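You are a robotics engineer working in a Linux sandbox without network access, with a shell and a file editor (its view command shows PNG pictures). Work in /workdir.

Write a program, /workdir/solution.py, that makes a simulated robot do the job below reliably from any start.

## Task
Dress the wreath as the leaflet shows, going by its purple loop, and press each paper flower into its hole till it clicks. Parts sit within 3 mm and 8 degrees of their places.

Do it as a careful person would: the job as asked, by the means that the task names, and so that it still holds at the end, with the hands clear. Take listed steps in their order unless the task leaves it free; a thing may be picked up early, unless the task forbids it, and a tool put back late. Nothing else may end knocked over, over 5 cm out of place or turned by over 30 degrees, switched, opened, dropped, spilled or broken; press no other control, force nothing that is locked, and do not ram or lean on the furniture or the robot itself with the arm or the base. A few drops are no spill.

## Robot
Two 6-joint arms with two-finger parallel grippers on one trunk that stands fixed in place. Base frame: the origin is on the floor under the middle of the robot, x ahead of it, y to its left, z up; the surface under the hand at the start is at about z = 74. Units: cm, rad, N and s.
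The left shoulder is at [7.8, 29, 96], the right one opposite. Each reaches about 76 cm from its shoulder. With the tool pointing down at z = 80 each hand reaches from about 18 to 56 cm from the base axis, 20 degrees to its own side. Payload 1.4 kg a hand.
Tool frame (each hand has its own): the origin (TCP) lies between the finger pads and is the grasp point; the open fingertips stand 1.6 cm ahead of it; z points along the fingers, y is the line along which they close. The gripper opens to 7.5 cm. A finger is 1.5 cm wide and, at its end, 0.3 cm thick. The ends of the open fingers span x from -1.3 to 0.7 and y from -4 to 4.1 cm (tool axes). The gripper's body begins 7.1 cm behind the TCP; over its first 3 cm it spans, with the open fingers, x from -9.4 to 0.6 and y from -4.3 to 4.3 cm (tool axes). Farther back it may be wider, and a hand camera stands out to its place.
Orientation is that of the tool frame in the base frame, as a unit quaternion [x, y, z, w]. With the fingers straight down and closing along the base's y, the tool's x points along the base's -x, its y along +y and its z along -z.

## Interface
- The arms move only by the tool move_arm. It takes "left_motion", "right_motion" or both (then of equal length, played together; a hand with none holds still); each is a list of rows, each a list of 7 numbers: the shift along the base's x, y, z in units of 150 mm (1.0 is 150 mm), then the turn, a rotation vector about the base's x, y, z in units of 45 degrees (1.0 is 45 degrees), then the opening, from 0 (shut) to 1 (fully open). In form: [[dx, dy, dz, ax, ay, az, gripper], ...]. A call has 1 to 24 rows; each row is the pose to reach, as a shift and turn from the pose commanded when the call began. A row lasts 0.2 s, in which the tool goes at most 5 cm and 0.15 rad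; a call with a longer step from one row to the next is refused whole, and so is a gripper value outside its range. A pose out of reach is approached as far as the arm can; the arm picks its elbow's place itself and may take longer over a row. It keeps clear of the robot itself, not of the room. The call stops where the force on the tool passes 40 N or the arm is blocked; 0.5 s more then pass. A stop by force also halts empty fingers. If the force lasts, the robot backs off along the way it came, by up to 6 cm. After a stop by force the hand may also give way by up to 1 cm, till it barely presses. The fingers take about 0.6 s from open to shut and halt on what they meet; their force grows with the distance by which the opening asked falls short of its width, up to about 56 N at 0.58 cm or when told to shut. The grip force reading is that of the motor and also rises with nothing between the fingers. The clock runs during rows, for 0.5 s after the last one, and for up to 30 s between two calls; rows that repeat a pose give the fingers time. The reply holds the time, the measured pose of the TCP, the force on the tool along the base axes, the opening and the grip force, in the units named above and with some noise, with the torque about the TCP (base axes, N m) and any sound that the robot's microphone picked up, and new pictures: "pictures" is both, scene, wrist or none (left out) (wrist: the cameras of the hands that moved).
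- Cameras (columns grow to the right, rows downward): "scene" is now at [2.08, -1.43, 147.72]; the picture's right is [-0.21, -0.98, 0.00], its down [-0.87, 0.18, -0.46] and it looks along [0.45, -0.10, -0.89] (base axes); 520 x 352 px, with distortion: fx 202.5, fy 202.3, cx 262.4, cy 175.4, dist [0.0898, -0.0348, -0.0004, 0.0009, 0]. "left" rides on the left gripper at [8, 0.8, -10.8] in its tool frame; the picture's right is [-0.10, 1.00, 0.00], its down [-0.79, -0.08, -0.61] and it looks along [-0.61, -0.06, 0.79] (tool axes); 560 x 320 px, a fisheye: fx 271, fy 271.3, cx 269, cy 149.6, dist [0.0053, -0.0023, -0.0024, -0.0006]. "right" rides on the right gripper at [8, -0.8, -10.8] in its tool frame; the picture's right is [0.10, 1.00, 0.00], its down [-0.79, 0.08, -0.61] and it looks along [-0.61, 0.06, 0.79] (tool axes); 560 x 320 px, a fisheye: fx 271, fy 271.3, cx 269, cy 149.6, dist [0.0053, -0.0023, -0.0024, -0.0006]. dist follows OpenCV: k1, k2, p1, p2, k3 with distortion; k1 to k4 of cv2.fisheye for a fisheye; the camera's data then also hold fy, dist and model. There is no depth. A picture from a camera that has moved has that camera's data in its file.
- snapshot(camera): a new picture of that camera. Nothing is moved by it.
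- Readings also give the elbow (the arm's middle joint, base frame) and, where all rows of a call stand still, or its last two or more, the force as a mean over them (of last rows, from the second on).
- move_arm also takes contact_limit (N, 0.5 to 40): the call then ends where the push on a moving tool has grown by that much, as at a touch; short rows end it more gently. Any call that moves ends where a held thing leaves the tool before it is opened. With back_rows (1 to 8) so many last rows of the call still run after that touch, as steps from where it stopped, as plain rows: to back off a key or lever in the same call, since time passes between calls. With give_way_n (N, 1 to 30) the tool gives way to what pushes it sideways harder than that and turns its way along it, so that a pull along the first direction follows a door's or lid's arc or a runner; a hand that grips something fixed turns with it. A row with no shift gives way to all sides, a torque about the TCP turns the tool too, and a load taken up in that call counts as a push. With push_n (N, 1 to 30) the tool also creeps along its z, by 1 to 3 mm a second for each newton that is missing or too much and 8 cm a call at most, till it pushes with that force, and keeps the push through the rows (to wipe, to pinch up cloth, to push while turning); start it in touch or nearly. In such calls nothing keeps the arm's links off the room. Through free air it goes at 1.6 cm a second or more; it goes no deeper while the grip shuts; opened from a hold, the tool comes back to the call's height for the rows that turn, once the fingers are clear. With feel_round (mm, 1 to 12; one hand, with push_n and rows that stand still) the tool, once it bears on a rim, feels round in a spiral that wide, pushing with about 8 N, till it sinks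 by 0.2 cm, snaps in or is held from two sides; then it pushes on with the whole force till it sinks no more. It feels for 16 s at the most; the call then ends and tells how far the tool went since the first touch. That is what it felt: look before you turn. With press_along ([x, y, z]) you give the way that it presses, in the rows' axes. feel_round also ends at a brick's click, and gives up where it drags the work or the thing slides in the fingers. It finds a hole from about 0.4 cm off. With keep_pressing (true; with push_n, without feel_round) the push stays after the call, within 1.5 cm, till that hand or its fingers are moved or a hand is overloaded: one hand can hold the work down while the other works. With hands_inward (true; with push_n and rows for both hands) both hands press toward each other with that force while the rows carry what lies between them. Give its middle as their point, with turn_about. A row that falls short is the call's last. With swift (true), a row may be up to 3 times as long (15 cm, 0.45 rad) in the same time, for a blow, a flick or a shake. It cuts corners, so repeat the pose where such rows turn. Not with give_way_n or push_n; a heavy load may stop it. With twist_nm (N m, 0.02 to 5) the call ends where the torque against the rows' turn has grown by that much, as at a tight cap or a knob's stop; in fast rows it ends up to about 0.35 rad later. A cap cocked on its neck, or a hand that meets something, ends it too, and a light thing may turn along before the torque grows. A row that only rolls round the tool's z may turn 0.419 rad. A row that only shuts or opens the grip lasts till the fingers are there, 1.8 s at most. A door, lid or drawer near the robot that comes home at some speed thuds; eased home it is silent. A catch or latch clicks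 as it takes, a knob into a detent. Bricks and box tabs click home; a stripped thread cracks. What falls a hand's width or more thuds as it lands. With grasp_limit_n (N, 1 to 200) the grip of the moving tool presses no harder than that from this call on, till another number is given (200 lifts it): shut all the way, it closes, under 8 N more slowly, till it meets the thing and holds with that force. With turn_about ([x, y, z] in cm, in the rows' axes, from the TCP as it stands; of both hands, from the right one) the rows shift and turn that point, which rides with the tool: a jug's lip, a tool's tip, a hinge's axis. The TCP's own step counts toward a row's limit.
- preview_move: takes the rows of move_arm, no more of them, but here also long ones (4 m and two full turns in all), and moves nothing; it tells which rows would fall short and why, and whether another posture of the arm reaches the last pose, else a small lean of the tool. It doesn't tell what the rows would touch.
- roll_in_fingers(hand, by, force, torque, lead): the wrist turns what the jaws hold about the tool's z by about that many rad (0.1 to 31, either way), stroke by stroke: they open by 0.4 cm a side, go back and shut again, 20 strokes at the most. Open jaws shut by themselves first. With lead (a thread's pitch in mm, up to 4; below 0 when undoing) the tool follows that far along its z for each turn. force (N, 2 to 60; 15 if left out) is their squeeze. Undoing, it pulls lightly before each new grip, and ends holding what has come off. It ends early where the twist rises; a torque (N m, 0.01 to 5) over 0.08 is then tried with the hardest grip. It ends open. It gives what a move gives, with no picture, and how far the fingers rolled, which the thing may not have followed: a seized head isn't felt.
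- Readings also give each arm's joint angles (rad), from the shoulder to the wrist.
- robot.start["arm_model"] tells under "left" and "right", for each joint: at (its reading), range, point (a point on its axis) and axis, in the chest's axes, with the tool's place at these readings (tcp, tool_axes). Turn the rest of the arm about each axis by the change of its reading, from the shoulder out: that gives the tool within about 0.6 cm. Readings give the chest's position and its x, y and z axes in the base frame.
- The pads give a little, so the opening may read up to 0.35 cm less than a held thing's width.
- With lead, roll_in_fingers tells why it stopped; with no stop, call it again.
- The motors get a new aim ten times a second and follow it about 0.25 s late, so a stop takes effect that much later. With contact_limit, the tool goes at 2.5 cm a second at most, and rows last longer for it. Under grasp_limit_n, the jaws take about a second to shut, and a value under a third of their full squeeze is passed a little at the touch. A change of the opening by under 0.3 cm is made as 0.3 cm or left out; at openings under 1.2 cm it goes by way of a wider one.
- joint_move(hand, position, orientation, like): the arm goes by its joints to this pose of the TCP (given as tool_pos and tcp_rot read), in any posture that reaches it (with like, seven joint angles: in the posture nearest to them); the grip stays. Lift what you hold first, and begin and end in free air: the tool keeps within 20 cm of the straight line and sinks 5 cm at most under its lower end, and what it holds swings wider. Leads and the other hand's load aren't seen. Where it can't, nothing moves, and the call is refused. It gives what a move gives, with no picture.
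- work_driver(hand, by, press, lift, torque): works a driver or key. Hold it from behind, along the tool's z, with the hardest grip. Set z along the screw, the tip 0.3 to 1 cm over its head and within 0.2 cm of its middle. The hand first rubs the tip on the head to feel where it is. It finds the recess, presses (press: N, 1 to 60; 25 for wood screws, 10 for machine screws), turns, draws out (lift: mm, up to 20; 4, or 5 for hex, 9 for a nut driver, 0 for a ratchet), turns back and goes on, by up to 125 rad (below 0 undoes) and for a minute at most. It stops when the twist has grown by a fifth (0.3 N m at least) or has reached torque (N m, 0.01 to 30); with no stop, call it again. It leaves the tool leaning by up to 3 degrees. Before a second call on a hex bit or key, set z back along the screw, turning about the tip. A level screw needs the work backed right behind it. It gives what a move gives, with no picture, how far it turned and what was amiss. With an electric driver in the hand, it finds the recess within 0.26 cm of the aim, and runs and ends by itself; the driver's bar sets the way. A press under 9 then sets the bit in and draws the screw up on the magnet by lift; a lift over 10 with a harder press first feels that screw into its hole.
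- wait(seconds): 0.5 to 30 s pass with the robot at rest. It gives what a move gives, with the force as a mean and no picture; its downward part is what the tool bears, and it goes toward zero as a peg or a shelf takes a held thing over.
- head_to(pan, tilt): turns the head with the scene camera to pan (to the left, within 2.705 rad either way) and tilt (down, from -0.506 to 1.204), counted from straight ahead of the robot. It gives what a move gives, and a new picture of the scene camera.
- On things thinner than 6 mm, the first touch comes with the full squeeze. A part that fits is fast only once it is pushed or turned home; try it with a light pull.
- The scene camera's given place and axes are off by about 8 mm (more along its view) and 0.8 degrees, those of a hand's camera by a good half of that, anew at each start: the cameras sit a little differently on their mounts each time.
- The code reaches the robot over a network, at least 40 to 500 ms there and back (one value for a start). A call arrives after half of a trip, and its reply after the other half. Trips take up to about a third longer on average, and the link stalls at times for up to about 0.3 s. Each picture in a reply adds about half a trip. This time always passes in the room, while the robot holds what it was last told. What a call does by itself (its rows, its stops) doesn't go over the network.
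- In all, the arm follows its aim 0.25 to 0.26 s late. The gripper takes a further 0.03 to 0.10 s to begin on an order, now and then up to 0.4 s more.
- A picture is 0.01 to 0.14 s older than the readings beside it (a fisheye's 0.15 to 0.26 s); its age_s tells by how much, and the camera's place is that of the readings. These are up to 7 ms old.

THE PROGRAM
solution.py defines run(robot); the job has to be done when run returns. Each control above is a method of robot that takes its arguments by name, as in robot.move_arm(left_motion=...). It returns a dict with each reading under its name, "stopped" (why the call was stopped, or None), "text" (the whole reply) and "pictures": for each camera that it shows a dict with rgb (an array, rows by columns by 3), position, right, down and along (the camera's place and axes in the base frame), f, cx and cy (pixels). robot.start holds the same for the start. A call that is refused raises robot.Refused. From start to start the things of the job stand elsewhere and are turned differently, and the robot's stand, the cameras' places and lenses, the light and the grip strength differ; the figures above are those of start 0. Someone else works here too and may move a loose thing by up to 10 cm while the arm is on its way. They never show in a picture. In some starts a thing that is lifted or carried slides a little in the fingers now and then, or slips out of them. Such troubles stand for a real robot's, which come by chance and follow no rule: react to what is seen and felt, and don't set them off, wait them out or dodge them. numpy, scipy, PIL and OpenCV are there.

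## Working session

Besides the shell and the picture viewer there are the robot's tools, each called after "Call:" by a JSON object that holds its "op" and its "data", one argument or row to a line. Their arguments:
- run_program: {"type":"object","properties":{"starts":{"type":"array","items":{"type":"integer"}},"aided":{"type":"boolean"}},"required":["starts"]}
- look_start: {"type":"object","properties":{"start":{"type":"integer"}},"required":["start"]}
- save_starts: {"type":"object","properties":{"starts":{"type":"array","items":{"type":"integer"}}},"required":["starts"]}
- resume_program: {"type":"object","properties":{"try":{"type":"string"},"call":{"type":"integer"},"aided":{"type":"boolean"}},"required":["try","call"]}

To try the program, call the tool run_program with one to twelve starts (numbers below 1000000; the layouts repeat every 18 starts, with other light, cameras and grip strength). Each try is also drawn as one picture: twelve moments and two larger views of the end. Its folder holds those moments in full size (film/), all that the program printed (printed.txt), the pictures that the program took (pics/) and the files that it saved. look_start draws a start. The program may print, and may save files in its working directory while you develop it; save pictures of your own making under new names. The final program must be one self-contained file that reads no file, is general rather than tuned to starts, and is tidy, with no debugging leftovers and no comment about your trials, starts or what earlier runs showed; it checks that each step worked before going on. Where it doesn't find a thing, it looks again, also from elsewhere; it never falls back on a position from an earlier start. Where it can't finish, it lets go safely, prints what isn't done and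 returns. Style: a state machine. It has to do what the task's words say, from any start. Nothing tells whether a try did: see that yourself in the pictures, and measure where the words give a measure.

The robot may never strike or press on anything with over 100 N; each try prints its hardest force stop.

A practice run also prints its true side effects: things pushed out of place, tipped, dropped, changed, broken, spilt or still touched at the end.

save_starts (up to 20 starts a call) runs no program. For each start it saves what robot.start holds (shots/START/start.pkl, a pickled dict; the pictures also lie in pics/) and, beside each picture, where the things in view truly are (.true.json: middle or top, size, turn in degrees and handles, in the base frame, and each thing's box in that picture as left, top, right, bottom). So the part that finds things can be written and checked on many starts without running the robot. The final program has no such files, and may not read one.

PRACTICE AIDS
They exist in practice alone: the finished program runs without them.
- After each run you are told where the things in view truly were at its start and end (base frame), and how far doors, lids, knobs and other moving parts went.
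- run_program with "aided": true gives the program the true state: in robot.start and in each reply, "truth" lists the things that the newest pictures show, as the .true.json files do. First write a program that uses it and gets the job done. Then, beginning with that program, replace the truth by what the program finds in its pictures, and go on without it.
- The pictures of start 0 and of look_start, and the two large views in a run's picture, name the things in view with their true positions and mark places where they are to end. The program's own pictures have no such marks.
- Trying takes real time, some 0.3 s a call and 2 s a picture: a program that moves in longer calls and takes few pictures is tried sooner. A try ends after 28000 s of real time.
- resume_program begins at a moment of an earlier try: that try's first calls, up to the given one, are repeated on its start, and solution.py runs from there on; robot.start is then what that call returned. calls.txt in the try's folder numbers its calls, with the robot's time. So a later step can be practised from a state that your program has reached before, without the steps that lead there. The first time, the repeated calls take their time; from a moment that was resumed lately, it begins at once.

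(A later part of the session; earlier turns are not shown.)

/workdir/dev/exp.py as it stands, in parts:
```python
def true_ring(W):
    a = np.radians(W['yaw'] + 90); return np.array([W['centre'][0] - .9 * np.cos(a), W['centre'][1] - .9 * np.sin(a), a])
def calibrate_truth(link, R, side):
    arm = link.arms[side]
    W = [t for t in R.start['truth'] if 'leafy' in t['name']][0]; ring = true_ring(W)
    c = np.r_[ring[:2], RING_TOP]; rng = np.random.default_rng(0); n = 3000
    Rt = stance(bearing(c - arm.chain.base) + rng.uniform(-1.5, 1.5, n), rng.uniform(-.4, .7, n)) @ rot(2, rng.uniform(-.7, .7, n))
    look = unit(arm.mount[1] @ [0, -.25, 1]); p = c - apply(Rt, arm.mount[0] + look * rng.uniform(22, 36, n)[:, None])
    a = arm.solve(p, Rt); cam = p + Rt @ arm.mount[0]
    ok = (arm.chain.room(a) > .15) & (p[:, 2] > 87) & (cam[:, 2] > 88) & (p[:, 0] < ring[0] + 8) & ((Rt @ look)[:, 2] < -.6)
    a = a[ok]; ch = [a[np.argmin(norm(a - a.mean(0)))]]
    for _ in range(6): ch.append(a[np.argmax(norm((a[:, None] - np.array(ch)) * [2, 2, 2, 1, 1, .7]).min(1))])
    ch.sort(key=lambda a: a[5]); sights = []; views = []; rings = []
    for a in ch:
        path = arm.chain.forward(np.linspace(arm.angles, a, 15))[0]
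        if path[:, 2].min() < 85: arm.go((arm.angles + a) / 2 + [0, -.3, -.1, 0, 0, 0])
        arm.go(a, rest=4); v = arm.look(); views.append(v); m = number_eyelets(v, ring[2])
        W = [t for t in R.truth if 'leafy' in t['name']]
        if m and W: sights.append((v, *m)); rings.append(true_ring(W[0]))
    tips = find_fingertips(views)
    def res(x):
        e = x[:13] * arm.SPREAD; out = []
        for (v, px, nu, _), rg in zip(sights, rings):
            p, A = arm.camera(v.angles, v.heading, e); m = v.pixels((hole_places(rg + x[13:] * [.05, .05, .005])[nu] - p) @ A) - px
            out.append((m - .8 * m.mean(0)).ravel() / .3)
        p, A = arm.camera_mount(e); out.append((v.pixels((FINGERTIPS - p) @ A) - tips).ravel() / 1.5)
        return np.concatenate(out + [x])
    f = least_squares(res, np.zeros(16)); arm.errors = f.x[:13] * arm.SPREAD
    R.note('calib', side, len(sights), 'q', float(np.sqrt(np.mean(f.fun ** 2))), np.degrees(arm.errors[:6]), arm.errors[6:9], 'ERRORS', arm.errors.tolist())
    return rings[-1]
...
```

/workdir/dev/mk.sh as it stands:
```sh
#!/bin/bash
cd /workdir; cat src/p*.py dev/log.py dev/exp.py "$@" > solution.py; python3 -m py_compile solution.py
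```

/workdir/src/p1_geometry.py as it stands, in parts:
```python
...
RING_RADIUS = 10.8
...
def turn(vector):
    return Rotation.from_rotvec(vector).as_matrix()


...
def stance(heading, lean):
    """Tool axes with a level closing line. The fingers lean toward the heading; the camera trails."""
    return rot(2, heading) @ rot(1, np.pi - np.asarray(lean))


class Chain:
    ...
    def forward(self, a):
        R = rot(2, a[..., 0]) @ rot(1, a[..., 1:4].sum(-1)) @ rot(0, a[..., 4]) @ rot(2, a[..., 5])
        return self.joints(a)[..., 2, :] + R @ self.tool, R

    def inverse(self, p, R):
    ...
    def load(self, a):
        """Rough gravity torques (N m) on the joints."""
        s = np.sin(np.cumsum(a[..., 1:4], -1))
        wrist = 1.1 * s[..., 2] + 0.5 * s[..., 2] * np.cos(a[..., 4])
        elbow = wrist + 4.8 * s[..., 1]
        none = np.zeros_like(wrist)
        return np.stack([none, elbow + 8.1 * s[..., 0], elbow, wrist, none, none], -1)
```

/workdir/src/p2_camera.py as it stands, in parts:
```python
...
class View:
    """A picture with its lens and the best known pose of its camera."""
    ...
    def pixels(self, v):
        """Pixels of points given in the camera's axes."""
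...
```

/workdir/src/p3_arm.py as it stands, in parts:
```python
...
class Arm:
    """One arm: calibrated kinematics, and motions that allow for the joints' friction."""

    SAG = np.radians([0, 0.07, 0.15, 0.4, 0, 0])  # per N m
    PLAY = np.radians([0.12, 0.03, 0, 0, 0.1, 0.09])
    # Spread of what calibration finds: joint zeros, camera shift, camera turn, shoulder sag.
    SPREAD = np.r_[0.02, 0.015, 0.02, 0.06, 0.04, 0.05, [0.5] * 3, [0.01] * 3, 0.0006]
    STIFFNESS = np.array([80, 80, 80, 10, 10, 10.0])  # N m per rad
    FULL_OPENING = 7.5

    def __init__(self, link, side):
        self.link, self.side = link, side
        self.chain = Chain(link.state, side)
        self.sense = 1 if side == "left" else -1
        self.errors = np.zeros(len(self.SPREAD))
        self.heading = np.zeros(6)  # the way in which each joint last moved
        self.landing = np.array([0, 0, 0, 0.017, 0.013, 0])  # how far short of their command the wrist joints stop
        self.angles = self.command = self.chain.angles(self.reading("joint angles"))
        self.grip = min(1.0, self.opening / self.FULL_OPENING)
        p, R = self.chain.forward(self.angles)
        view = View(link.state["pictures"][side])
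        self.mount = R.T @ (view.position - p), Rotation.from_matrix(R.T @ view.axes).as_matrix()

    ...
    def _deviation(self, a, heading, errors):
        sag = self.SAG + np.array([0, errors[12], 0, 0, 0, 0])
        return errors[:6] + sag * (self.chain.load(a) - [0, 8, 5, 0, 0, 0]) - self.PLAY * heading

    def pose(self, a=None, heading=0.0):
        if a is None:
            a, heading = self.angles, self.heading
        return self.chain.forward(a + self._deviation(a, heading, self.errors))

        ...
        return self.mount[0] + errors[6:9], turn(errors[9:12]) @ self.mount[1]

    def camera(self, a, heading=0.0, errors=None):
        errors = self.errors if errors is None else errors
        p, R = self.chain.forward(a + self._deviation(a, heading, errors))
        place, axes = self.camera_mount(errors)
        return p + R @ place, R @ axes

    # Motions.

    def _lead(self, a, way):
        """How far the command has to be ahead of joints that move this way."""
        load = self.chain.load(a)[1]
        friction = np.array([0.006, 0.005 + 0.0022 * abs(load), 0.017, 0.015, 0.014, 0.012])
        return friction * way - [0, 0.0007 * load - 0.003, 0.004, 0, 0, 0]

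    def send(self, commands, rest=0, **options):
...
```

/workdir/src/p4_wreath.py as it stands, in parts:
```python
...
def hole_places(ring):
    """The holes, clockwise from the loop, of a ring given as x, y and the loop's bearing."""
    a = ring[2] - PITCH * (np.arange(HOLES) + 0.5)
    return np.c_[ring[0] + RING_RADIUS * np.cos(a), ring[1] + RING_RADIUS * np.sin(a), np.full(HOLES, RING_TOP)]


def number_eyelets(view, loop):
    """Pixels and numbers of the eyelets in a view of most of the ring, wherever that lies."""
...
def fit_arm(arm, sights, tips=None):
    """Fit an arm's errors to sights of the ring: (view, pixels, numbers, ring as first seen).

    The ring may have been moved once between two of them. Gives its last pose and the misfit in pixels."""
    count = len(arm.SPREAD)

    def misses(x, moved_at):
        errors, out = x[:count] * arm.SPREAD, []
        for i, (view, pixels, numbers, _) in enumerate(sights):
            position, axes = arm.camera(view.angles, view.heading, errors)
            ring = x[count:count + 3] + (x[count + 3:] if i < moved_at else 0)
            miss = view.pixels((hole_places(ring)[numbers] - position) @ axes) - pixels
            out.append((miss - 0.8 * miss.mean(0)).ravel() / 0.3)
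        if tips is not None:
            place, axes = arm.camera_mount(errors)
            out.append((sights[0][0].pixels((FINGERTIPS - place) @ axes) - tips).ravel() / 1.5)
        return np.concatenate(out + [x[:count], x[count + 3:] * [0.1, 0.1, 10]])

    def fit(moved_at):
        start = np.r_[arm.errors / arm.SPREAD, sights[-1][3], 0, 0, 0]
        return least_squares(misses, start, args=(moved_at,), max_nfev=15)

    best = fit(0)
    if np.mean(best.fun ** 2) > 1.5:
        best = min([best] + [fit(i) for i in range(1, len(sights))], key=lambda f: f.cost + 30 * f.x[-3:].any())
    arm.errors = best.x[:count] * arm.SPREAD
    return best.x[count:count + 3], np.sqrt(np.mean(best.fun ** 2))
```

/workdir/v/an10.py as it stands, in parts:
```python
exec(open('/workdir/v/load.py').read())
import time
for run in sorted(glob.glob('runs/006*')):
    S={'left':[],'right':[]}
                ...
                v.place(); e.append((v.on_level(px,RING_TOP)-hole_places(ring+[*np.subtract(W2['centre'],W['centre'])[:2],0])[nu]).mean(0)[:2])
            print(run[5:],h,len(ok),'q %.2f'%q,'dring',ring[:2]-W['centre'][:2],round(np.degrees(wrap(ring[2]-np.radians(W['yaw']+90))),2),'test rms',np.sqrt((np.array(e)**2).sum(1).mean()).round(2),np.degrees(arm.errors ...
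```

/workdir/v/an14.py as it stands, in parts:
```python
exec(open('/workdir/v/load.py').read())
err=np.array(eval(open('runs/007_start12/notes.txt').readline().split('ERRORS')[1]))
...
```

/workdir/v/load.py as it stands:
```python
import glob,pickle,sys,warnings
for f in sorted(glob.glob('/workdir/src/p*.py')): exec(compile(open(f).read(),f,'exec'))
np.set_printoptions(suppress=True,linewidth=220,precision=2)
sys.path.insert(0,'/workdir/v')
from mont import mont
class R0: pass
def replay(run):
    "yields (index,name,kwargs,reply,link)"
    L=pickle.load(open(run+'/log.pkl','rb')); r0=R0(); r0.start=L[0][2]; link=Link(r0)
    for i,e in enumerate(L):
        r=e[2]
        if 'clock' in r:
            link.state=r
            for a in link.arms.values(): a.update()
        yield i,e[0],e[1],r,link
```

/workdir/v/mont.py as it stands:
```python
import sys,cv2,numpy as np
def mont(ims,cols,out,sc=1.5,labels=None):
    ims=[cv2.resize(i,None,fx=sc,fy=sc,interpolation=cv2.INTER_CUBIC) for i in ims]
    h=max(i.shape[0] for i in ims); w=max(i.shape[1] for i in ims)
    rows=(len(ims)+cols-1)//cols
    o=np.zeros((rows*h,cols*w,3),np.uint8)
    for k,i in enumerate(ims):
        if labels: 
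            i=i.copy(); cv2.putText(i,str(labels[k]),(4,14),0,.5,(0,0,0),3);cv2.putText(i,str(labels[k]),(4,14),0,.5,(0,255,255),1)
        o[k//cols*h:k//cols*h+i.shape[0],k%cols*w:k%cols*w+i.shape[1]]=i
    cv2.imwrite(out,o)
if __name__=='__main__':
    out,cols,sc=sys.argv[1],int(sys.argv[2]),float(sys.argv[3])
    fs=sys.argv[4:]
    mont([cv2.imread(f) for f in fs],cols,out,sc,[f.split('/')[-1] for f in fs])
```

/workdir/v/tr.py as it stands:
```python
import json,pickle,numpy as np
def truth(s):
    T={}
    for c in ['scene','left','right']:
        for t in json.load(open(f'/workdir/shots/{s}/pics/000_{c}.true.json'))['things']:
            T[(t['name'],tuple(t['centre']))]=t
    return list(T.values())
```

View /workdir/v/a.png

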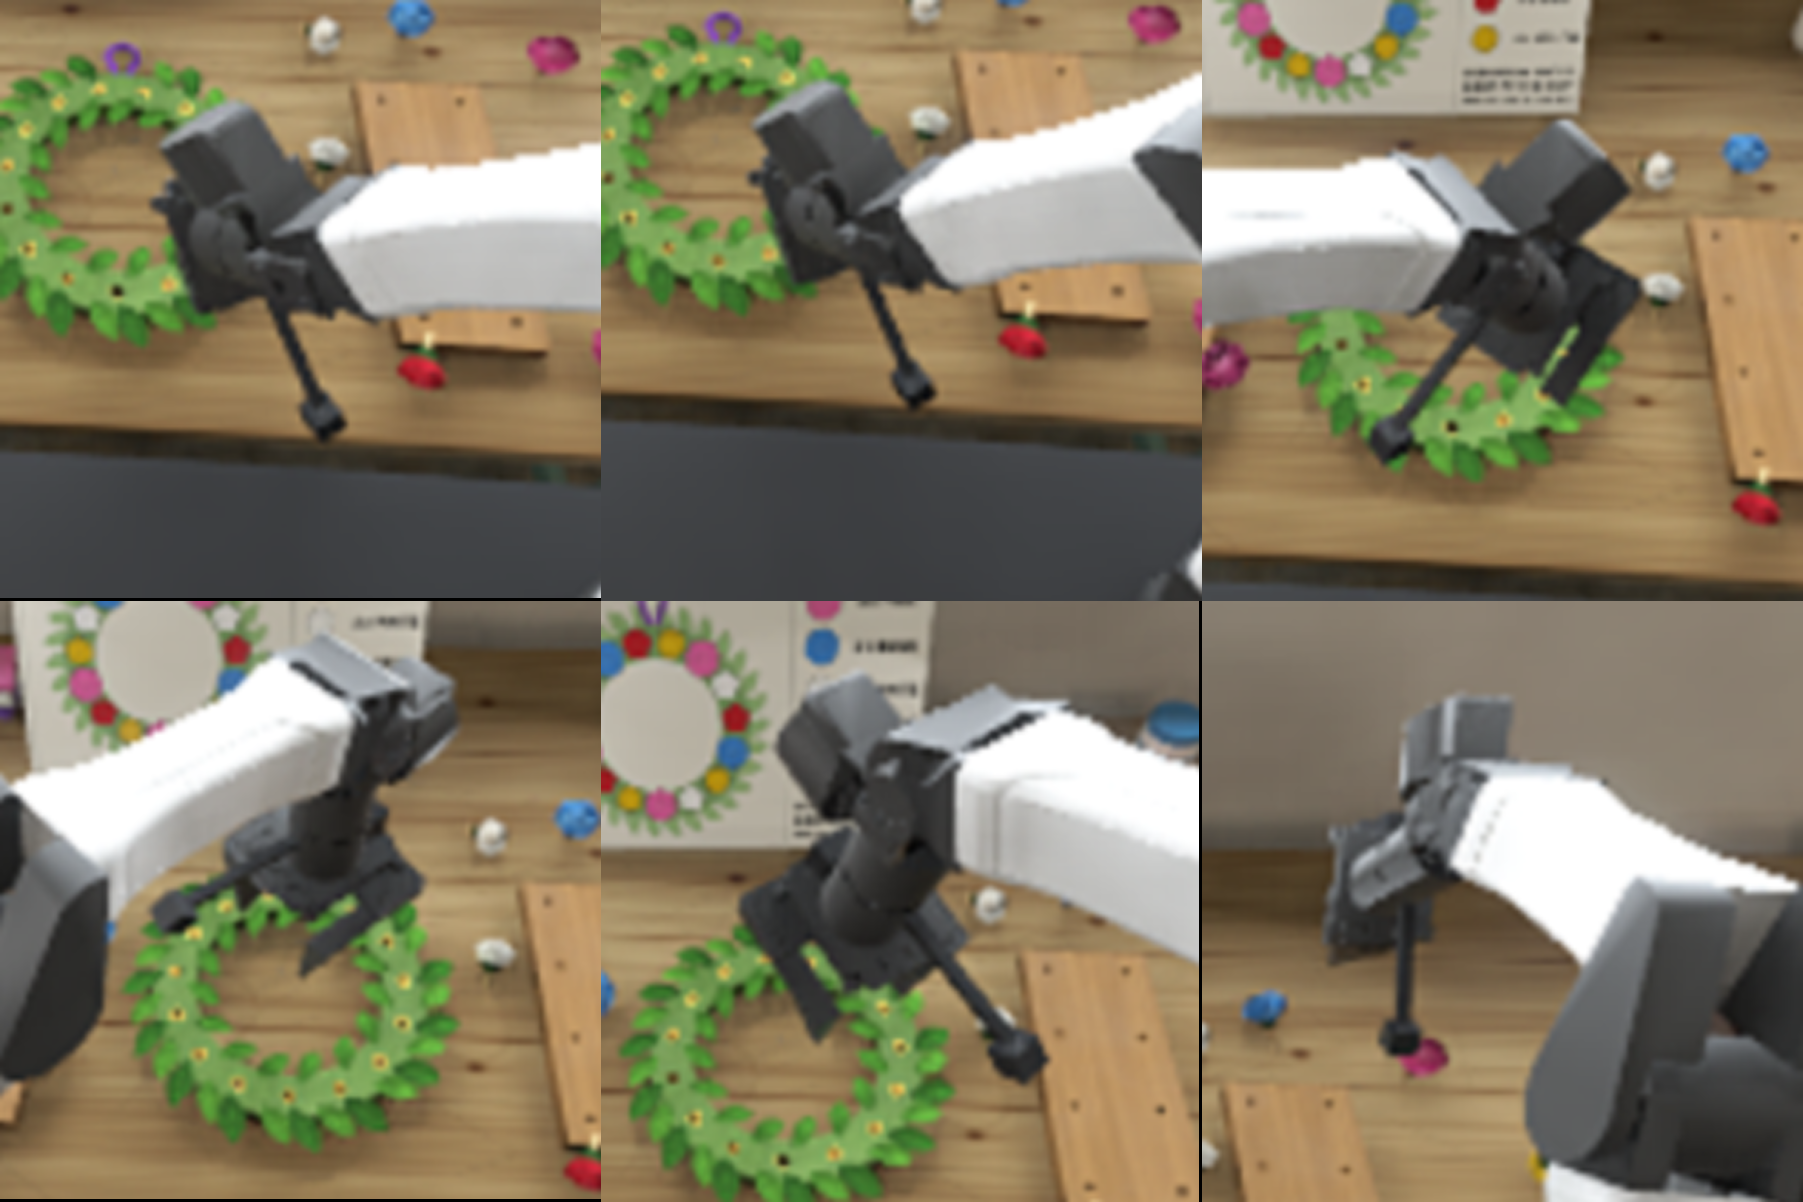

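```bash
cd /workdir; cat > v/an15.py <<'E'
exec(open('/workdir/v/load.py').read())
exec(open('dev/exp.py').read().split('def calibrate_truth')[0])
G=dict(off=[.05]*6,cam=[.5]*3,camr=[.01]*3,sag=[.002,.002,.005],base=[2]*3,len=[1]*3,tool=[1.5]*3,gain=[.02]*6,R=[.2],baser=[.02]*2,ring=[.05,.05,.005])
for run in sorted(glob.glob('runs/006*')):
    S={'left':[],'right':[]}
    for i,n,k,r,link in replay(run):
        for h,p in r.get('pictures',{}).items():
            W=[t for t in r['truth'] if 'leafy' in t['name']]
            if i and h!='scene' and W and len(S[h])<22:
                v=View(p,link.arms[h]); m=number_eyelets(v,true_ring(W[0])[2])
                if m: S[h].append((v,m[0],m[1],true_ring(W[0])))
    for h in S:
        arm=link.arms[h]; ch=arm.chain; A=np.array([s[0].angles for s in S[h]]); Hd=np.array([s[0].heading for s in S[h]])
        for use in (['off','cam','camr','sag','ring'],['off','cam','camr','sag','ring','base'],['off','cam','camr','sag','ring','len'],['off','cam','camr','sag','ring','tool'],['off','cam','camr','sag','ring','R'],['off','cam','camr','sag','ring','gain']):
            def un(x):
                P={k:np.zeros(len(v)) for k,v in G.items()};i=0
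                for u in use: P[u]=x[i:i+len(G[u])]*G[u]; i+=len(G[u])
                return P
            def fk(P):
                l0,t0=ch.lengths,ch.tool; ch.lengths=l0+P['len']; ch.tool=t0+P['tool']
                p,R=ch.forward(A+P['off']+(arm.SAG+np.r_[0,P['sag'],0,0])*(ch.load(A)-[0,8,5,0,0,0])-arm.PLAY*Hd+P['gain']*(A-A.mean(0))); ch.lengths,ch.tool=l0,t0
                return p+P['base'],R
            def res(x,raw=False):
                global RING_RADIUS
                P=un(x); p,R=fk(P); out=[]; RING_RADIUS=10.8+P['R'][0]
                for (v,px,nu,rg),pp,RR in zip(S[h],p,R):
                    m=v.pixels((hole_places(rg+P['ring'])[nu]-pp-RR@(arm.mount[0]+P['cam']))@RR@turn(P['camr'])@arm.mount[1])-px
                    out.append(m.ravel() if raw else (m-.8*m.mean(0)).ravel()/.3)
                return np.concatenate(out+([] if raw else [x]))
            f=least_squares(res,np.zeros(sum(len(G[u]) for u in use)),max_nfev=12); P=un(f.x); RING_RADIUS=10.8
            d=fk(P)[0]-ch.forward(A)[0]
            print(run[9:],h[0],use[-1].ljust(5),'cost %5.0f rms %.2f'%(f.cost,res(f.x,True).std()),np.degrees(P['off']).round(1),P[use[-1]] if use[-1]!='gain' else (P['gain']*100).round(1),'sag',np.degrees(P['sag']),'tcp err',d.mean(0),d.std(0))
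E
python3 v/an15.py
```

```text
start12 l ring  cost   162 rms 0.69 [ 0.6 -0.9  1.1 -1.4  1.6  2. ] [ 0.11 -0.06 -0.01] sag [ 0.03  0.2  -0.05] tcp err [ 0.16 -0.05  0.15] [0.11 0.09 0.12]
start12 l base  cost   144 rms 0.66 [ 1.  -0.3  0.9 -1.9  1.6  2. ] [-0.54 -0.03  0.59] sag [-0.02  0.25 -0.05] tcp err [-0.03  0.04  0.42] [0.13 0.1  0.13]
start12 l len   cost   141 rms 0.64 [ 0.6 -0.3  0.4 -1.4  1.6  2.1] [-0.04 -0.32 -0.06] sag [-0.03  0.13 -0.08] tcp err [ 0.11 -0.01  0.13] [0.1  0.09 0.16]
start12 l tool  cost   160 rms 0.69 [ 0.6 -0.9  1.1 -1.4  1.6  2.1] [-0.65 -0.35 -0.13] sag [ 0.03  0.2  -0.05] tcp err [ 0.21 -0.52  0.45] [0.34 0.3  0.21]
start12 l R     cost   161 rms 0.69 [ 0.6 -0.9  1.1 -1.4  1.6  2. ] [0.01] sag [ 0.03  0.2  -0.05] tcp err [ 0.17 -0.05  0.15] [0.11 0.09 0.12]
start12 l gain  cost   151 rms 0.66 [ 0.6 -0.8  1.2 -1.7  1.6  2. ] [ 0.1  0.9 -0.4  0.2  0.6  0. ] sag [-0.08  0.15  0.15] tcp err [ 0.16 -0.06  0.05] [0.1  0.09 0.13]
start12 r ring  cost   269 rms 0.72 [ 0.3 -0.5  0.4 -2.1 -1.  -0.8] [0.39 0.31 0.01] sag [ 0.01  0.05 -0.11] tcp err [0.23 0.8  0.21] [0.23 0.09 0.13]
start12 r base  cost   185 rms 0.69 [-0.4  0.4 -0.1 -2.5 -1.  -0.9] [-1.06 -0.12  0.55] sag [-0.05  0.12 -0.08] tcp err [-0.26  0.49  0.44] [0.2  0.16 0.15]
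start12 r len   cost   214 rms 0.72 [ 0.3  0.1 -0.2 -2.1 -1.  -0.9] [-0.16 -0.41  0.02] sag [-0.05 -0.03 -0.01] tcp err [0.03 0.64 0.02] [0.19 0.08 0.17]
start12 r tool  cost   265 rms 0.72 [ 0.3 -0.5  0.4 -2.1 -1.  -0.9] [ 0.86  0.23 -1.1 ] sag [ 0.01  0.05 -0.12] tcp err [-0.33  0.39  0.98] [0.82 0.69 0.14]
start12 r R     cost   269 rms 0.72 [ 0.3 -0.5  0.4 -2.1 -1.  -0.8] [0.] sag [ 0.01  0.05 -0.11] tcp err [0.23 0.8  0.21] [0.23 0.09 0.13]
start12 r gain  cost   239 rms 0.74 [ 0.3 -0.9  1.1 -2.3 -1.  -0.9] [ 0.7  1.  -1.1 -1.2 -0.   0.1] sag [-0.15  0.02 -0.26] tcp err [0.08 0.67 0.29] [0.25 0.1  0.14]
start13 l ring  cost   299 rms 0.91 [ 1.2 -0.1 -0.1  1.8  0.7  0.3] [-0.34  0.2   0.01] sag [-0.02 -0.03  0.28] tcp err [-0.31  0.78  0.16] [0.19 0.16 0.09]
start13 l base  cost   235 rms 0.79 [ 0.5 -0.1  0.8  1.   0.7  0.3] [0.76 0.15 0.45] sag [-0.01  0.08  0.12] tcp err [0.13 0.61 0.25] [0.14 0.18 0.09]
start13 l len   cost   249 rms 0.82 [1.2 0.4 0.  1.2 0.7 0.3] [ 0.05  0.14 -0.89] sag [-0.05  0.09 -0.3 ] tcp err [-0.1  0.7  0.7] [0.26 0.13 0.1 ]
start13 l tool  cost   298 rms 0.91 [ 1.2 -0.1 -0.1  1.8  0.7  0.2] [0.02 0.26 0.67] sag [-0.02 -0.03  0.29] tcp err [-0.2   0.78 -0.49] [0.17 0.27 0.1 ]
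start13 l R     cost   296 rms 0.92 [ 1.2 -0.  -0.3  1.9  0.7  0.3] [0.04] sag [-0.02 -0.06  0.29] tcp err [-0.27  0.76  0.18] [0.18 0.16 0.09]
start13 l gain  cost   252 rms 0.86 [ 1.1  0.4 -0.5  1.8  0.7  0.3] [-0.2 -1.8  0.  -0.5  1.8 -0. ] sag [ 0.11  0.01 -0.22] tcp err [-0.14  0.65  0.07] [0.17 0.18 0.1 ]
start13 r ring  cost   252 rms 0.90 [ 0.6  1.  -1.3  2.4  4.1  0.3] [-0.31 -0.34 -0.01] sag [-0.1   0.02  0.26] tcp err [ 0.16 -0.91 -0.18] [0.23 0.05 0.18]
start13 r base  cost   178 rms 0.80 [ 0.9  0.3 -0.4  2.3  4.1  0.4] [ 0.75  0.41 -0.08] sag [-0.05 -0.04  0.16] tcp err [ 0.56 -0.54 -0.2 ] [0.24 0.1  0.18]
start13 r len   cost   220 rms 0.86 [ 0.6  1.1 -1.1  2.3  4.1  0.3] [ 0.09  0.24 -0.43] sag [-0.09  0.11 -0.13] tcp err [ 0.31 -0.75  0.12] [0.19 0.08 0.2 ]
start13 r tool  cost   251 rms 0.90 [ 0.6  1.  -1.3  2.4  4.1  0.4] [-0.14 -0.4  -0.38] sag [-0.1   0.02  0.26] tcp err [ 0.35 -1.08  0.22] [0.2  0.28 0.2 ]
start13 r R     cost   245 rms 0.90 [ 0.6  1.  -1.4  2.5  4.1  0.4] [0.06] sag [-0.1  -0.02  0.34] tcp err [ 0.17 -0.91 -0.14] [0.23 0.05 0.18]
start13 r gain  cost   216 rms 0.79 [ 0.6  1.4 -1.9  2.5  4.1  0.4] [-1.  -1.1  0.3 -0.2  0.7 -0.2] sag [ 0.    0.08 -0.21] tcp err [ 0.32 -0.73 -0.3 ] [0.28 0.07 0.18]
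start3 l ring  cost   309 rms 0.89 [-0.  -0.2  0.   1.1 -1.8  0.1] [-0.36  0.21  0.  ] sag [-0.04 -0.03  0.15] tcp err [-0.2   0.65  0.05] [0.14 0.09 0.14]
start3 l base  cost   231 rms 0.72 [-0.3 -0.1  1.2  0.  -1.7  0.2] [ 0.6  -0.13  0.71] sag [-0.04  0.13 -0.15] tcp err [0.24 0.44 0.25] [0.16 0.12 0.13]
start3 l len   cost   256 rms 0.79 [ 0.   0.2  0.2  0.8 -1.8  0.2] [ 0.24  0.1  -0.63] sag [-0.08 -0.07 -0.4 ] tcp err [-0.01  0.59  0.62] [0.21 0.11 0.14]
start3 l tool  cost   309 rms 0.89 [-0.  -0.2  0.   1.1 -1.8  0.3] [-0.05 -0.46  0.25] sag [-0.04 -0.03  0.15] tcp err [-0.35  0.41 -0.18] [0.35 0.24 0.11]
start3 l R     cost   309 rms 0.89 [-0.  -0.2  0.   1.1 -1.8  0.1] [0.01] sag [-0.04 -0.03  0.14] tcp err [-0.19  0.65  0.05] [0.14 0.09 0.14]
start3 l gain  cost   264 rms 0.81 [-0.1  0.3 -0.4  1.1 -1.8  0.2] [-0.4  0.5  0.4 -0.3  1.8 -0.1] sag [-0.09  0.1  -0.53] tcp err [-0.02  0.55 -0.03] [0.14 0.12 0.12]
start3 r ring  cost   218 rms 0.79 [ 0.8  0.4 -0.9  0.5  2.7 -1. ] [-0.17 -0.2   0.01] sag [-0.09  0.03  0.18] tcp err [ 0.23 -0.13  0.07] [0.08 0.08 0.1 ]
start3 r base  cost   192 rms 0.76 [ 0.7  0.  -0.2  0.3  2.7 -1. ] [0.28 0.39 0.08] sag [-0.06  0.08  0.14] tcp err [0.43 0.11 0.11] [0.08 0.09 0.1 ]
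start3 r len   cost   208 rms 0.77 [ 0.8  0.6 -0.8  0.4  2.7 -0.9] [ 0.13  0.04 -0.23] sag [-0.1   0.07  0.02] tcp err [ 0.3  -0.06  0.28] [0.07 0.09 0.1 ]
start3 r tool  cost   217 rms 0.79 [ 0.8  0.4 -0.9  0.5  2.7 -1. ] [ 0.28 -0.14 -0.59] sag [-0.09  0.03  0.17] tcp err [ 0.05 -0.42  0.53] [0.3  0.14 0.14]
start3 r R     cost   218 rms 0.79 [ 0.8  0.4 -0.9  0.5  2.7 -1. ] [0.01] sag [-0.09  0.03  0.18] tcp err [ 0.24 -0.13  0.07] [0.08 0.08 0.1 ]
start3 r gain  cost   205 rms 0.77 [ 0.8  0.6 -1.1  0.5  2.7 -1. ] [-0.6 -0.8  0.1 -0.2  0.4 -0.2] sag [-0.04  0.07 -0.1 ] tcp err [ 0.33 -0.02  0.01] [0.1  0.09 0.1 ]
start5 l ring  cost   102 rms 0.55 [-0.  -0.1 -0.3  0.7 -1.4 -3. ] [ 0.02 -0.01 -0.  ] sag [-0.02  0.28 -0.04] tcp err [-0.02  0.3   0.18] [0.18 0.15 0.07]
start5 l base  cost   101 rms 0.55 [ 0.  -0.1 -0.4  0.7 -1.4 -3. ] [-0.06 -0.02 -0.02] sag [-0.02  0.28 -0.02] tcp err [-0.05  0.31  0.17] [0.18 0.15 0.07]
start5 l len   cost    98 rms 0.55 [-0.  -0.1 -0.4  0.7 -1.4 -3. ] [ 0.04 -0.09  0.14] sag [-0.04  0.22  0.01] tcp err [-0.05  0.33  0.1 ] [0.18 0.15 0.06]
start5 l tool  cost   101 rms 0.55 [-0.  -0.1 -0.3  0.7 -1.4 -3. ] [ 0.43 -0.06 -0.28] sag [-0.02  0.28 -0.04] tcp err [-0.24  0.56  0.35] [0.25 0.35 0.13]
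start5 l R     cost   102 rms 0.54 [-0.  -0.1 -0.3  0.7 -1.4 -3. ] [0.] sag [-0.02  0.29 -0.04] tcp err [-0.02  0.3   0.18] [0.18 0.15 0.07]
start5 l gain  cost    99 rms 0.52 [-0.  -0.2 -0.3  0.6 -1.4 -3. ] [-0.  -0.7 -0.1  0.1 -0.2  0.1] sag [0.03 0.27 0.09] tcp err [-0.04  0.31  0.16] [0.18 0.15 0.07]
start5 r ring  cost   452 rms 0.87 [ 2.  -1.3  1.4 -5.3  1.8  2.5] [0.76 0.49 0.03] sag [ 0.09  0.02 -0.28] tcp err [0.65 1.75 0.39] [0.31 0.37 0.32]
start5 r base  cost   130 rms 0.55 [ 0.3  0.3 -0.7 -4.9  1.8  2.3] [-2.28  0.14  0.49] sag [-0.03  0.    0.08] tcp err [-0.34  1.27  0.83] [0.2  0.62 0.33]
start5 r len   cost   330 rms 0.82 [ 2.  -0.7  0.  -4.7  1.8  2.4] [-0.31 -0.61  0.45] sag [ 0.03 -0.23  0.39] tcp err [0.41 1.56 0.04] [0.31 0.27 0.37]
start5 r tool  cost   450 rms 0.87 [ 2.  -1.3  1.4 -5.3  1.8  2.7] [ 0.15 -0.5  -0.69] sag [ 0.09  0.02 -0.28] tcp err [0.59 1.38 0.96] [0.72 0.48 0.29]
start5 r R     cost   435 rms 0.89 [ 2.  -1.4  1.6 -5.4  1.7  2.5] [-0.09] sag [ 0.09  0.1  -0.36] tcp err [0.62 1.7  0.35] [0.3  0.36 0.32]
start5 r gain  cost   351 rms 0.71 [ 2.  -2.1  2.4 -5.4  1.8  2.4] [ 1.5  3.2 -1.4 -1.  -0.5  0.3] sag [-0.23 -0.04  0.13] tcp err [0.33 1.49 0.6 ] [0.38 0.43 0.31]
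```

```bash
cd /workdir; python3 - <<'E'
s=open('src/p3_arm.py').read()
s=s.replace('''    # Spread of what calibration finds: joint zeros, camera shift, camera turn, shoulder sag.
    SPREAD = np.r_[0.02, 0.015, 0.02, 0.06, 0.04, 0.05, [0.5] * 3, [0.01] * 3, 0.0006]''','''    # Spread of what calibration finds: joint zeros, camera shift, camera turn, elbow sag, shift of the whole arm.
    SPREAD = np.r_[0.01, 0.007, 0.012, 0.05, 0.04, 0.04, [0.5] * 3, [0.01] * 3, 0.0012, [2.0] * 3]''')
s=s.replace('''self.SAG + np.array([0, errors[12], 0, 0, 0, 0])''','''self.SAG + np.array([0, 0, errors[12], 0, 0, 0])''').replace("SAG = np.radians([0, 0.07, 0.15, 0.4, 0, 0])","SAG = np.radians([0, 0.04, 0.25, 0.4, 0, 0])")
a=s.index('    def pose('); b=s.index('    # Motions.')
s=s[:a]+'''    def pose(self, a=None, heading=0.0, errors=None):
        if a is None:
            a, heading = self.angles, self.heading
        errors = self.errors if errors is None else errors
        p, R = self.chain.forward(a + self._deviation(a, heading, errors))
        return p + errors[13:], R

    def solve(self, p, R):
        a = self.chain.inverse(p - self.errors[13:], R)
        return a - self._deviation(a, 0.0, self.errors)

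    def camera_mount(self, errors=None):
        errors = self.errors if errors is None else errors
        return self.mount[0] + errors[6:9], turn(errors[9:12]) @ self.mount[1]

    def camera(self, a, heading=0.0, errors=None):
        p, R = self.pose(a, heading, errors)
        place, axes = self.camera_mount(errors)
        return p + R @ place, R @ axes

'''+s[b:]
open('src/p3_arm.py','w').write(s)
s=open('src/p4_wreath.py').read()
s=s.replace('''        return np.concatenate(out + [x[:count]''','''        out.append((arm.pose(usual, 0.0, errors)[0] - arm.chain.forward(usual)[0]) / 0.6)  # the readings' own claim
        return np.concatenate(out + [x[:count]''').replace('''    count = len(arm.SPREAD)
''','''    count = len(arm.SPREAD)
    usual = arm.chain.inverse(np.array([32.0, 20.0 * arm.sense, 92.0]), stance(0.0, 0.0))
''')
open('src/p4_wreath.py','w').write(s)
s=open('v/an10.py').read()
s=s.replace("ring[:2]-W['centre'][:2]","ring[:2]-true_ring(W)[:2]").replace("import time","import time\nexec(open('dev/exp.py').read().split('def calibrate_truth')[0])").replace("arm.errors[6:9],","arm.errors[6:9],arm.errors[13:],")
open('v/an10.py','w').write(s)
E
python3 v/an10.py; python3 - <<'E'
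import sys; sys.path.insert(0,'/workdir/v')
from tr import truth
import numpy as np
for s in range(18):
    T=truth(s); W=[t for t in T if 'leafy' in t['name']][0]
    r=lambda t:min(np.hypot(t['centre'][0]-6,t['centre'][1]-y) for y in(30,-30))
    print(s,W['centre'][:2],len(T)-1,' '.join(f"{t['name'][0]}{t['tilt']}{'b' if t['tilt']==0 and t['foot_top_z'][0]>74.3 else ''}@{r(t):.0f}" for t in sorted(T,key=lambda t:-t['tilt']) if t is not W))
E
```

```text
006_start12 left 21 q 0.65 dring [-0.23 -0.21] -0.95 test rms 0.17 [ 0.01 -0.25  0.3  -1.32  1.72  2.05] [-0.7  -0.4  -0.02] [-0.27  0.42  0.19] 0.2s
006_start12 left 21 q 0.69 dring [-0.24 -0.29] -1.29 test rms 0.25 [ 0.01  0.04  0.6  -1.91  1.47  2.29] [-0.68 -0.31  0.2 ] [-0.35  0.36  0.75] 0.2s
006_start12 right 22 q 0.74 dring [-0.14 -0.13] 0.45 test rms 0.17 [-0.01  0.32 -0.9  -1.7  -1.14 -0.83] [ 0.93  0.23 -0.95] [-0.97 -0.57  0.25] 0.2s
006_start12 right 22 q 0.60 dring [ 0.01 -0.27] 0.21 test rms 0.23 [-0.01 -0.3   0.17 -2.18 -0.9  -0.44] [ 0.95  0.2  -0.93] [-0.71 -0.45  0.25] 0.3s
006_start13 left 21 q 0.85 dring [-0.27 -0.4 ] -0.53 test rms 0.18 [ 0.01 -0.01  0.85  0.98  0.89  0.19] [0.11 0.27 0.58] [ 0.78 -0.03  0.35] 0.2s
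006_start13 left 21 q 0.74 dring [-0.15 -0.37] 0.27 test rms 0.27 [ 0.01 -0.04  1.04  0.65  0.5  -0.57] [0.11 0.31 0.61] [ 0.72 -0.06  0.37] 0.2s
006_start13 right 22 q 0.73 dring [0.11 0.26] -0.59 test rms 0.19 [ 0.04  0.14 -0.19  2.17  4.01  0.11] [-0.09 -0.44 -0.44] [ 0.35  1.22 -0.04] 0.2s
006_start13 right 22 q 0.71 dring [0.07 0.26] -0.81 test rms 0.18 [ 0.04  0.12 -0.44  2.42  3.96  0.33] [-0.09 -0.4  -0.4 ] [ 0.31  1.17 -0.13] 0.2s
006_start3 left 22 q 0.80 dring [-0.25 -0.36] -0.04 test rms 0.2 [-0.02 -0.23  1.17  0.35 -1.7   0.46] [ 0.06 -0.49  0.25] [ 0.47 -0.66  0.45] 0.2s
006_start3 left 22 q 0.83 dring [-0.11 -0.28] 0.92 test rms 0.16 [-0.02 -0.34  1.16  0.24 -1.83 -0.43] [ 0.02 -0.49  0.39] [ 0.41 -0.61  0.47] 0.2s
006_start3 right 22 q 0.73 dring [-0.21 -0.15] 0.3 test rms 0.26 [ 0.03 -0.47  0.41  0.12  2.65 -1.81] [ 0.41 -0.05 -0.85] [-0.05  0.84 -0.07] 1.1s
006_start3 right 22 q 0.59 dring [ 0.   -0.09] -0.5 test rms 0.2 [ 0.03 -0.41  0.54  0.    2.72 -0.63] [ 0.47  0.01 -0.65] [-0.04  0.78  0.06] 0.2s
006_start5 left 22 q 0.55 dring [-0.06 -0.18] 0.02 test rms 0.13 [-0.01  0.   -0.36  0.59 -1.34 -3.06] [ 0.5  -0.09 -0.29] [-0.11 -0.13  0.07] 0.3s
006_start5 left 22 q 0.53 dring [-0.04 -0.18] 0.0 test rms 0.15 [-0.01 -0.09 -0.21  0.46 -1.46 -3.04] [ 0.48 -0.06 -0.18] [-0.11 -0.16  0.21] 0.3s
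006_start5 right 22 q 0.61 dring [ 0.11 -0.7 ] -0.18 test rms 0.14 [ 0.02  0.32 -1.64 -3.95  1.74  2.31] [ 0.1  -0.61 -0.27] [-2.36 -0.46  0.08] 0.4s
006_start5 right 22 q 0.57 dring [ 0.14 -0.82] -0.33 test rms 0.13 [ 0.02  0.1  -0.66 -4.74  1.8   2.52] [ 0.1  -0.64 -0.36] [-2.23 -0.41  0.27] 0.3s
0 [39.1, -11.9] 15 r102@18 r63@49 r63@31 r63@33 r63@19 p0@51 c0@57 h0@24 p0@43 c0@26 r0b@29 h0@49 c0@53 p0@37 c0@42
1 [39.6, -2.4] 15 r63@31 r63@33 r63@21 r63@20 r63@33 p0@21 r0b@27 c0@16 h0@37 p0@56 c0@42 h0@40 c0@58 p0@53 c0@51
2 [45.2, -2.9] 15 r180@33 r102@51 r63@21 r63@31 r63@50 p0b@26 c0@67 h0@57 r0b@33 p0@18 c0@30 h0@27 c0@60 p0@46 c0@49
3 [43.5, 7.1] 15 r180@20 c180@43 c180@46 r63@22 r63@28 r63@35 r63@32 r63@22 p56@36 h56@34 p0@20 c0@45 h0@41 c0@55 p0@57
4 [43.8, -4.1] 15 r63@39 r63@28 r63@31 r63@61 r63@64 p0@66 c0@62 h0b@52 p0@23 c0@26 r0b@38 h0@56 c0@49 p0@49 c0@38
5 [43.5, -2.9] 15 r101@21 r63@57 r63@63 r63@53 r63@41 r63@42 h56@45 p0@32 c0@43 p0@25 c0@55 h0@57 c0@30 p0@54 c0@19
6 [51.6, 1.9] 15 r100@31 r63@23 r63@29 r63@39 r63@46 r63@23 p0@25 c0@67 h0@62 p0@56 c0@57 h0@41 c0@28 p0@60 c0b@45
7 [47.6, -17.9] 15 r101@52 r101@49 r64@30 r63@59 r63@36 r63@29 c4@36 p0@31 h0@63 p0@66 c0@62 h0@48 c0@39 p0@68 c0@46
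8 [49.1, 5.3] 15 r180@28 r101@37 r101@56 r63@24 r63@51 p0@23 c0@45 h0@48 r0b@38 p0@39 c0b@52 h0@60 c0@70 p0@30 c0@30
9 [48.5, -12.9] 15 r63@27 r63@27 r63@53 r63@61 r63@43 r63@28 p0@26 c0@47 h0@67 p0@53 c0@42 h0b@50 c0b@44 p0@38 c0@58
10 [48.1, -3.6] 15 r63@46 r63@37 r63@41 r63@60 r63@26 r63@29 p0@27 c0@36 h0@66 p0@54 c0@44 h0@62 c0@48 p0@59 c0@34
11 [48.5, 7.1] 15 r63@55 r63@65 r63@48 r63@23 r63@41 r63@41 h56@33 p0@35 c0@52 p0@29 c0@65 h0@48 c0@52 p0@66 c0@61
12 [43.5, 2.1] 15 r180@37 r63@46 r63@56 r63@56 r63@30 r63@49 p0@57 c0@44 h0@62 p0@22 c0@48 h0@23 c0@20 p0@32 c0@39
13 [39.7, 7.2] 15 c114@22 r100@30 r63@38 r63@24 r63@48 r63@33 r63@22 p0@41 c0@18 h0b@39 p0@25 h0b@42 c0b@32 p0@51 c0@58
14 [41.6, -3.6] 15 r180@15 r180@27 r63@54 r63@31 r63@50 r63@26 p0@18 c0@17 h0@44 p0@24 c0@55 h0@52 c0@37 p0@28 c0@43
15 [48.5, -7.9] 15 c180@64 c155@52 r63@61 r63@67 r63@67 r63@32 r63@36 r63@53 p0@24 c0@40 h0@61 p0@47 h0@61 c0@33 p0@25
16 [48.5, -7.9] 15 r101@36 r63@26 r63@55 r63@32 r63@50 r63@59 p0@26 c0@35 h0b@52 p0@46 c0@41 h0@63 c0@56 p0@61 c0@66
17 [43.5, -12.9] 15 r63@46 r63@20 r63@54 r63@62 r63@63 r63@25 h56@41 p0@33 c0@48 p0@30 c0@27 h0@23 c0@48 p0@40 c0@36
```

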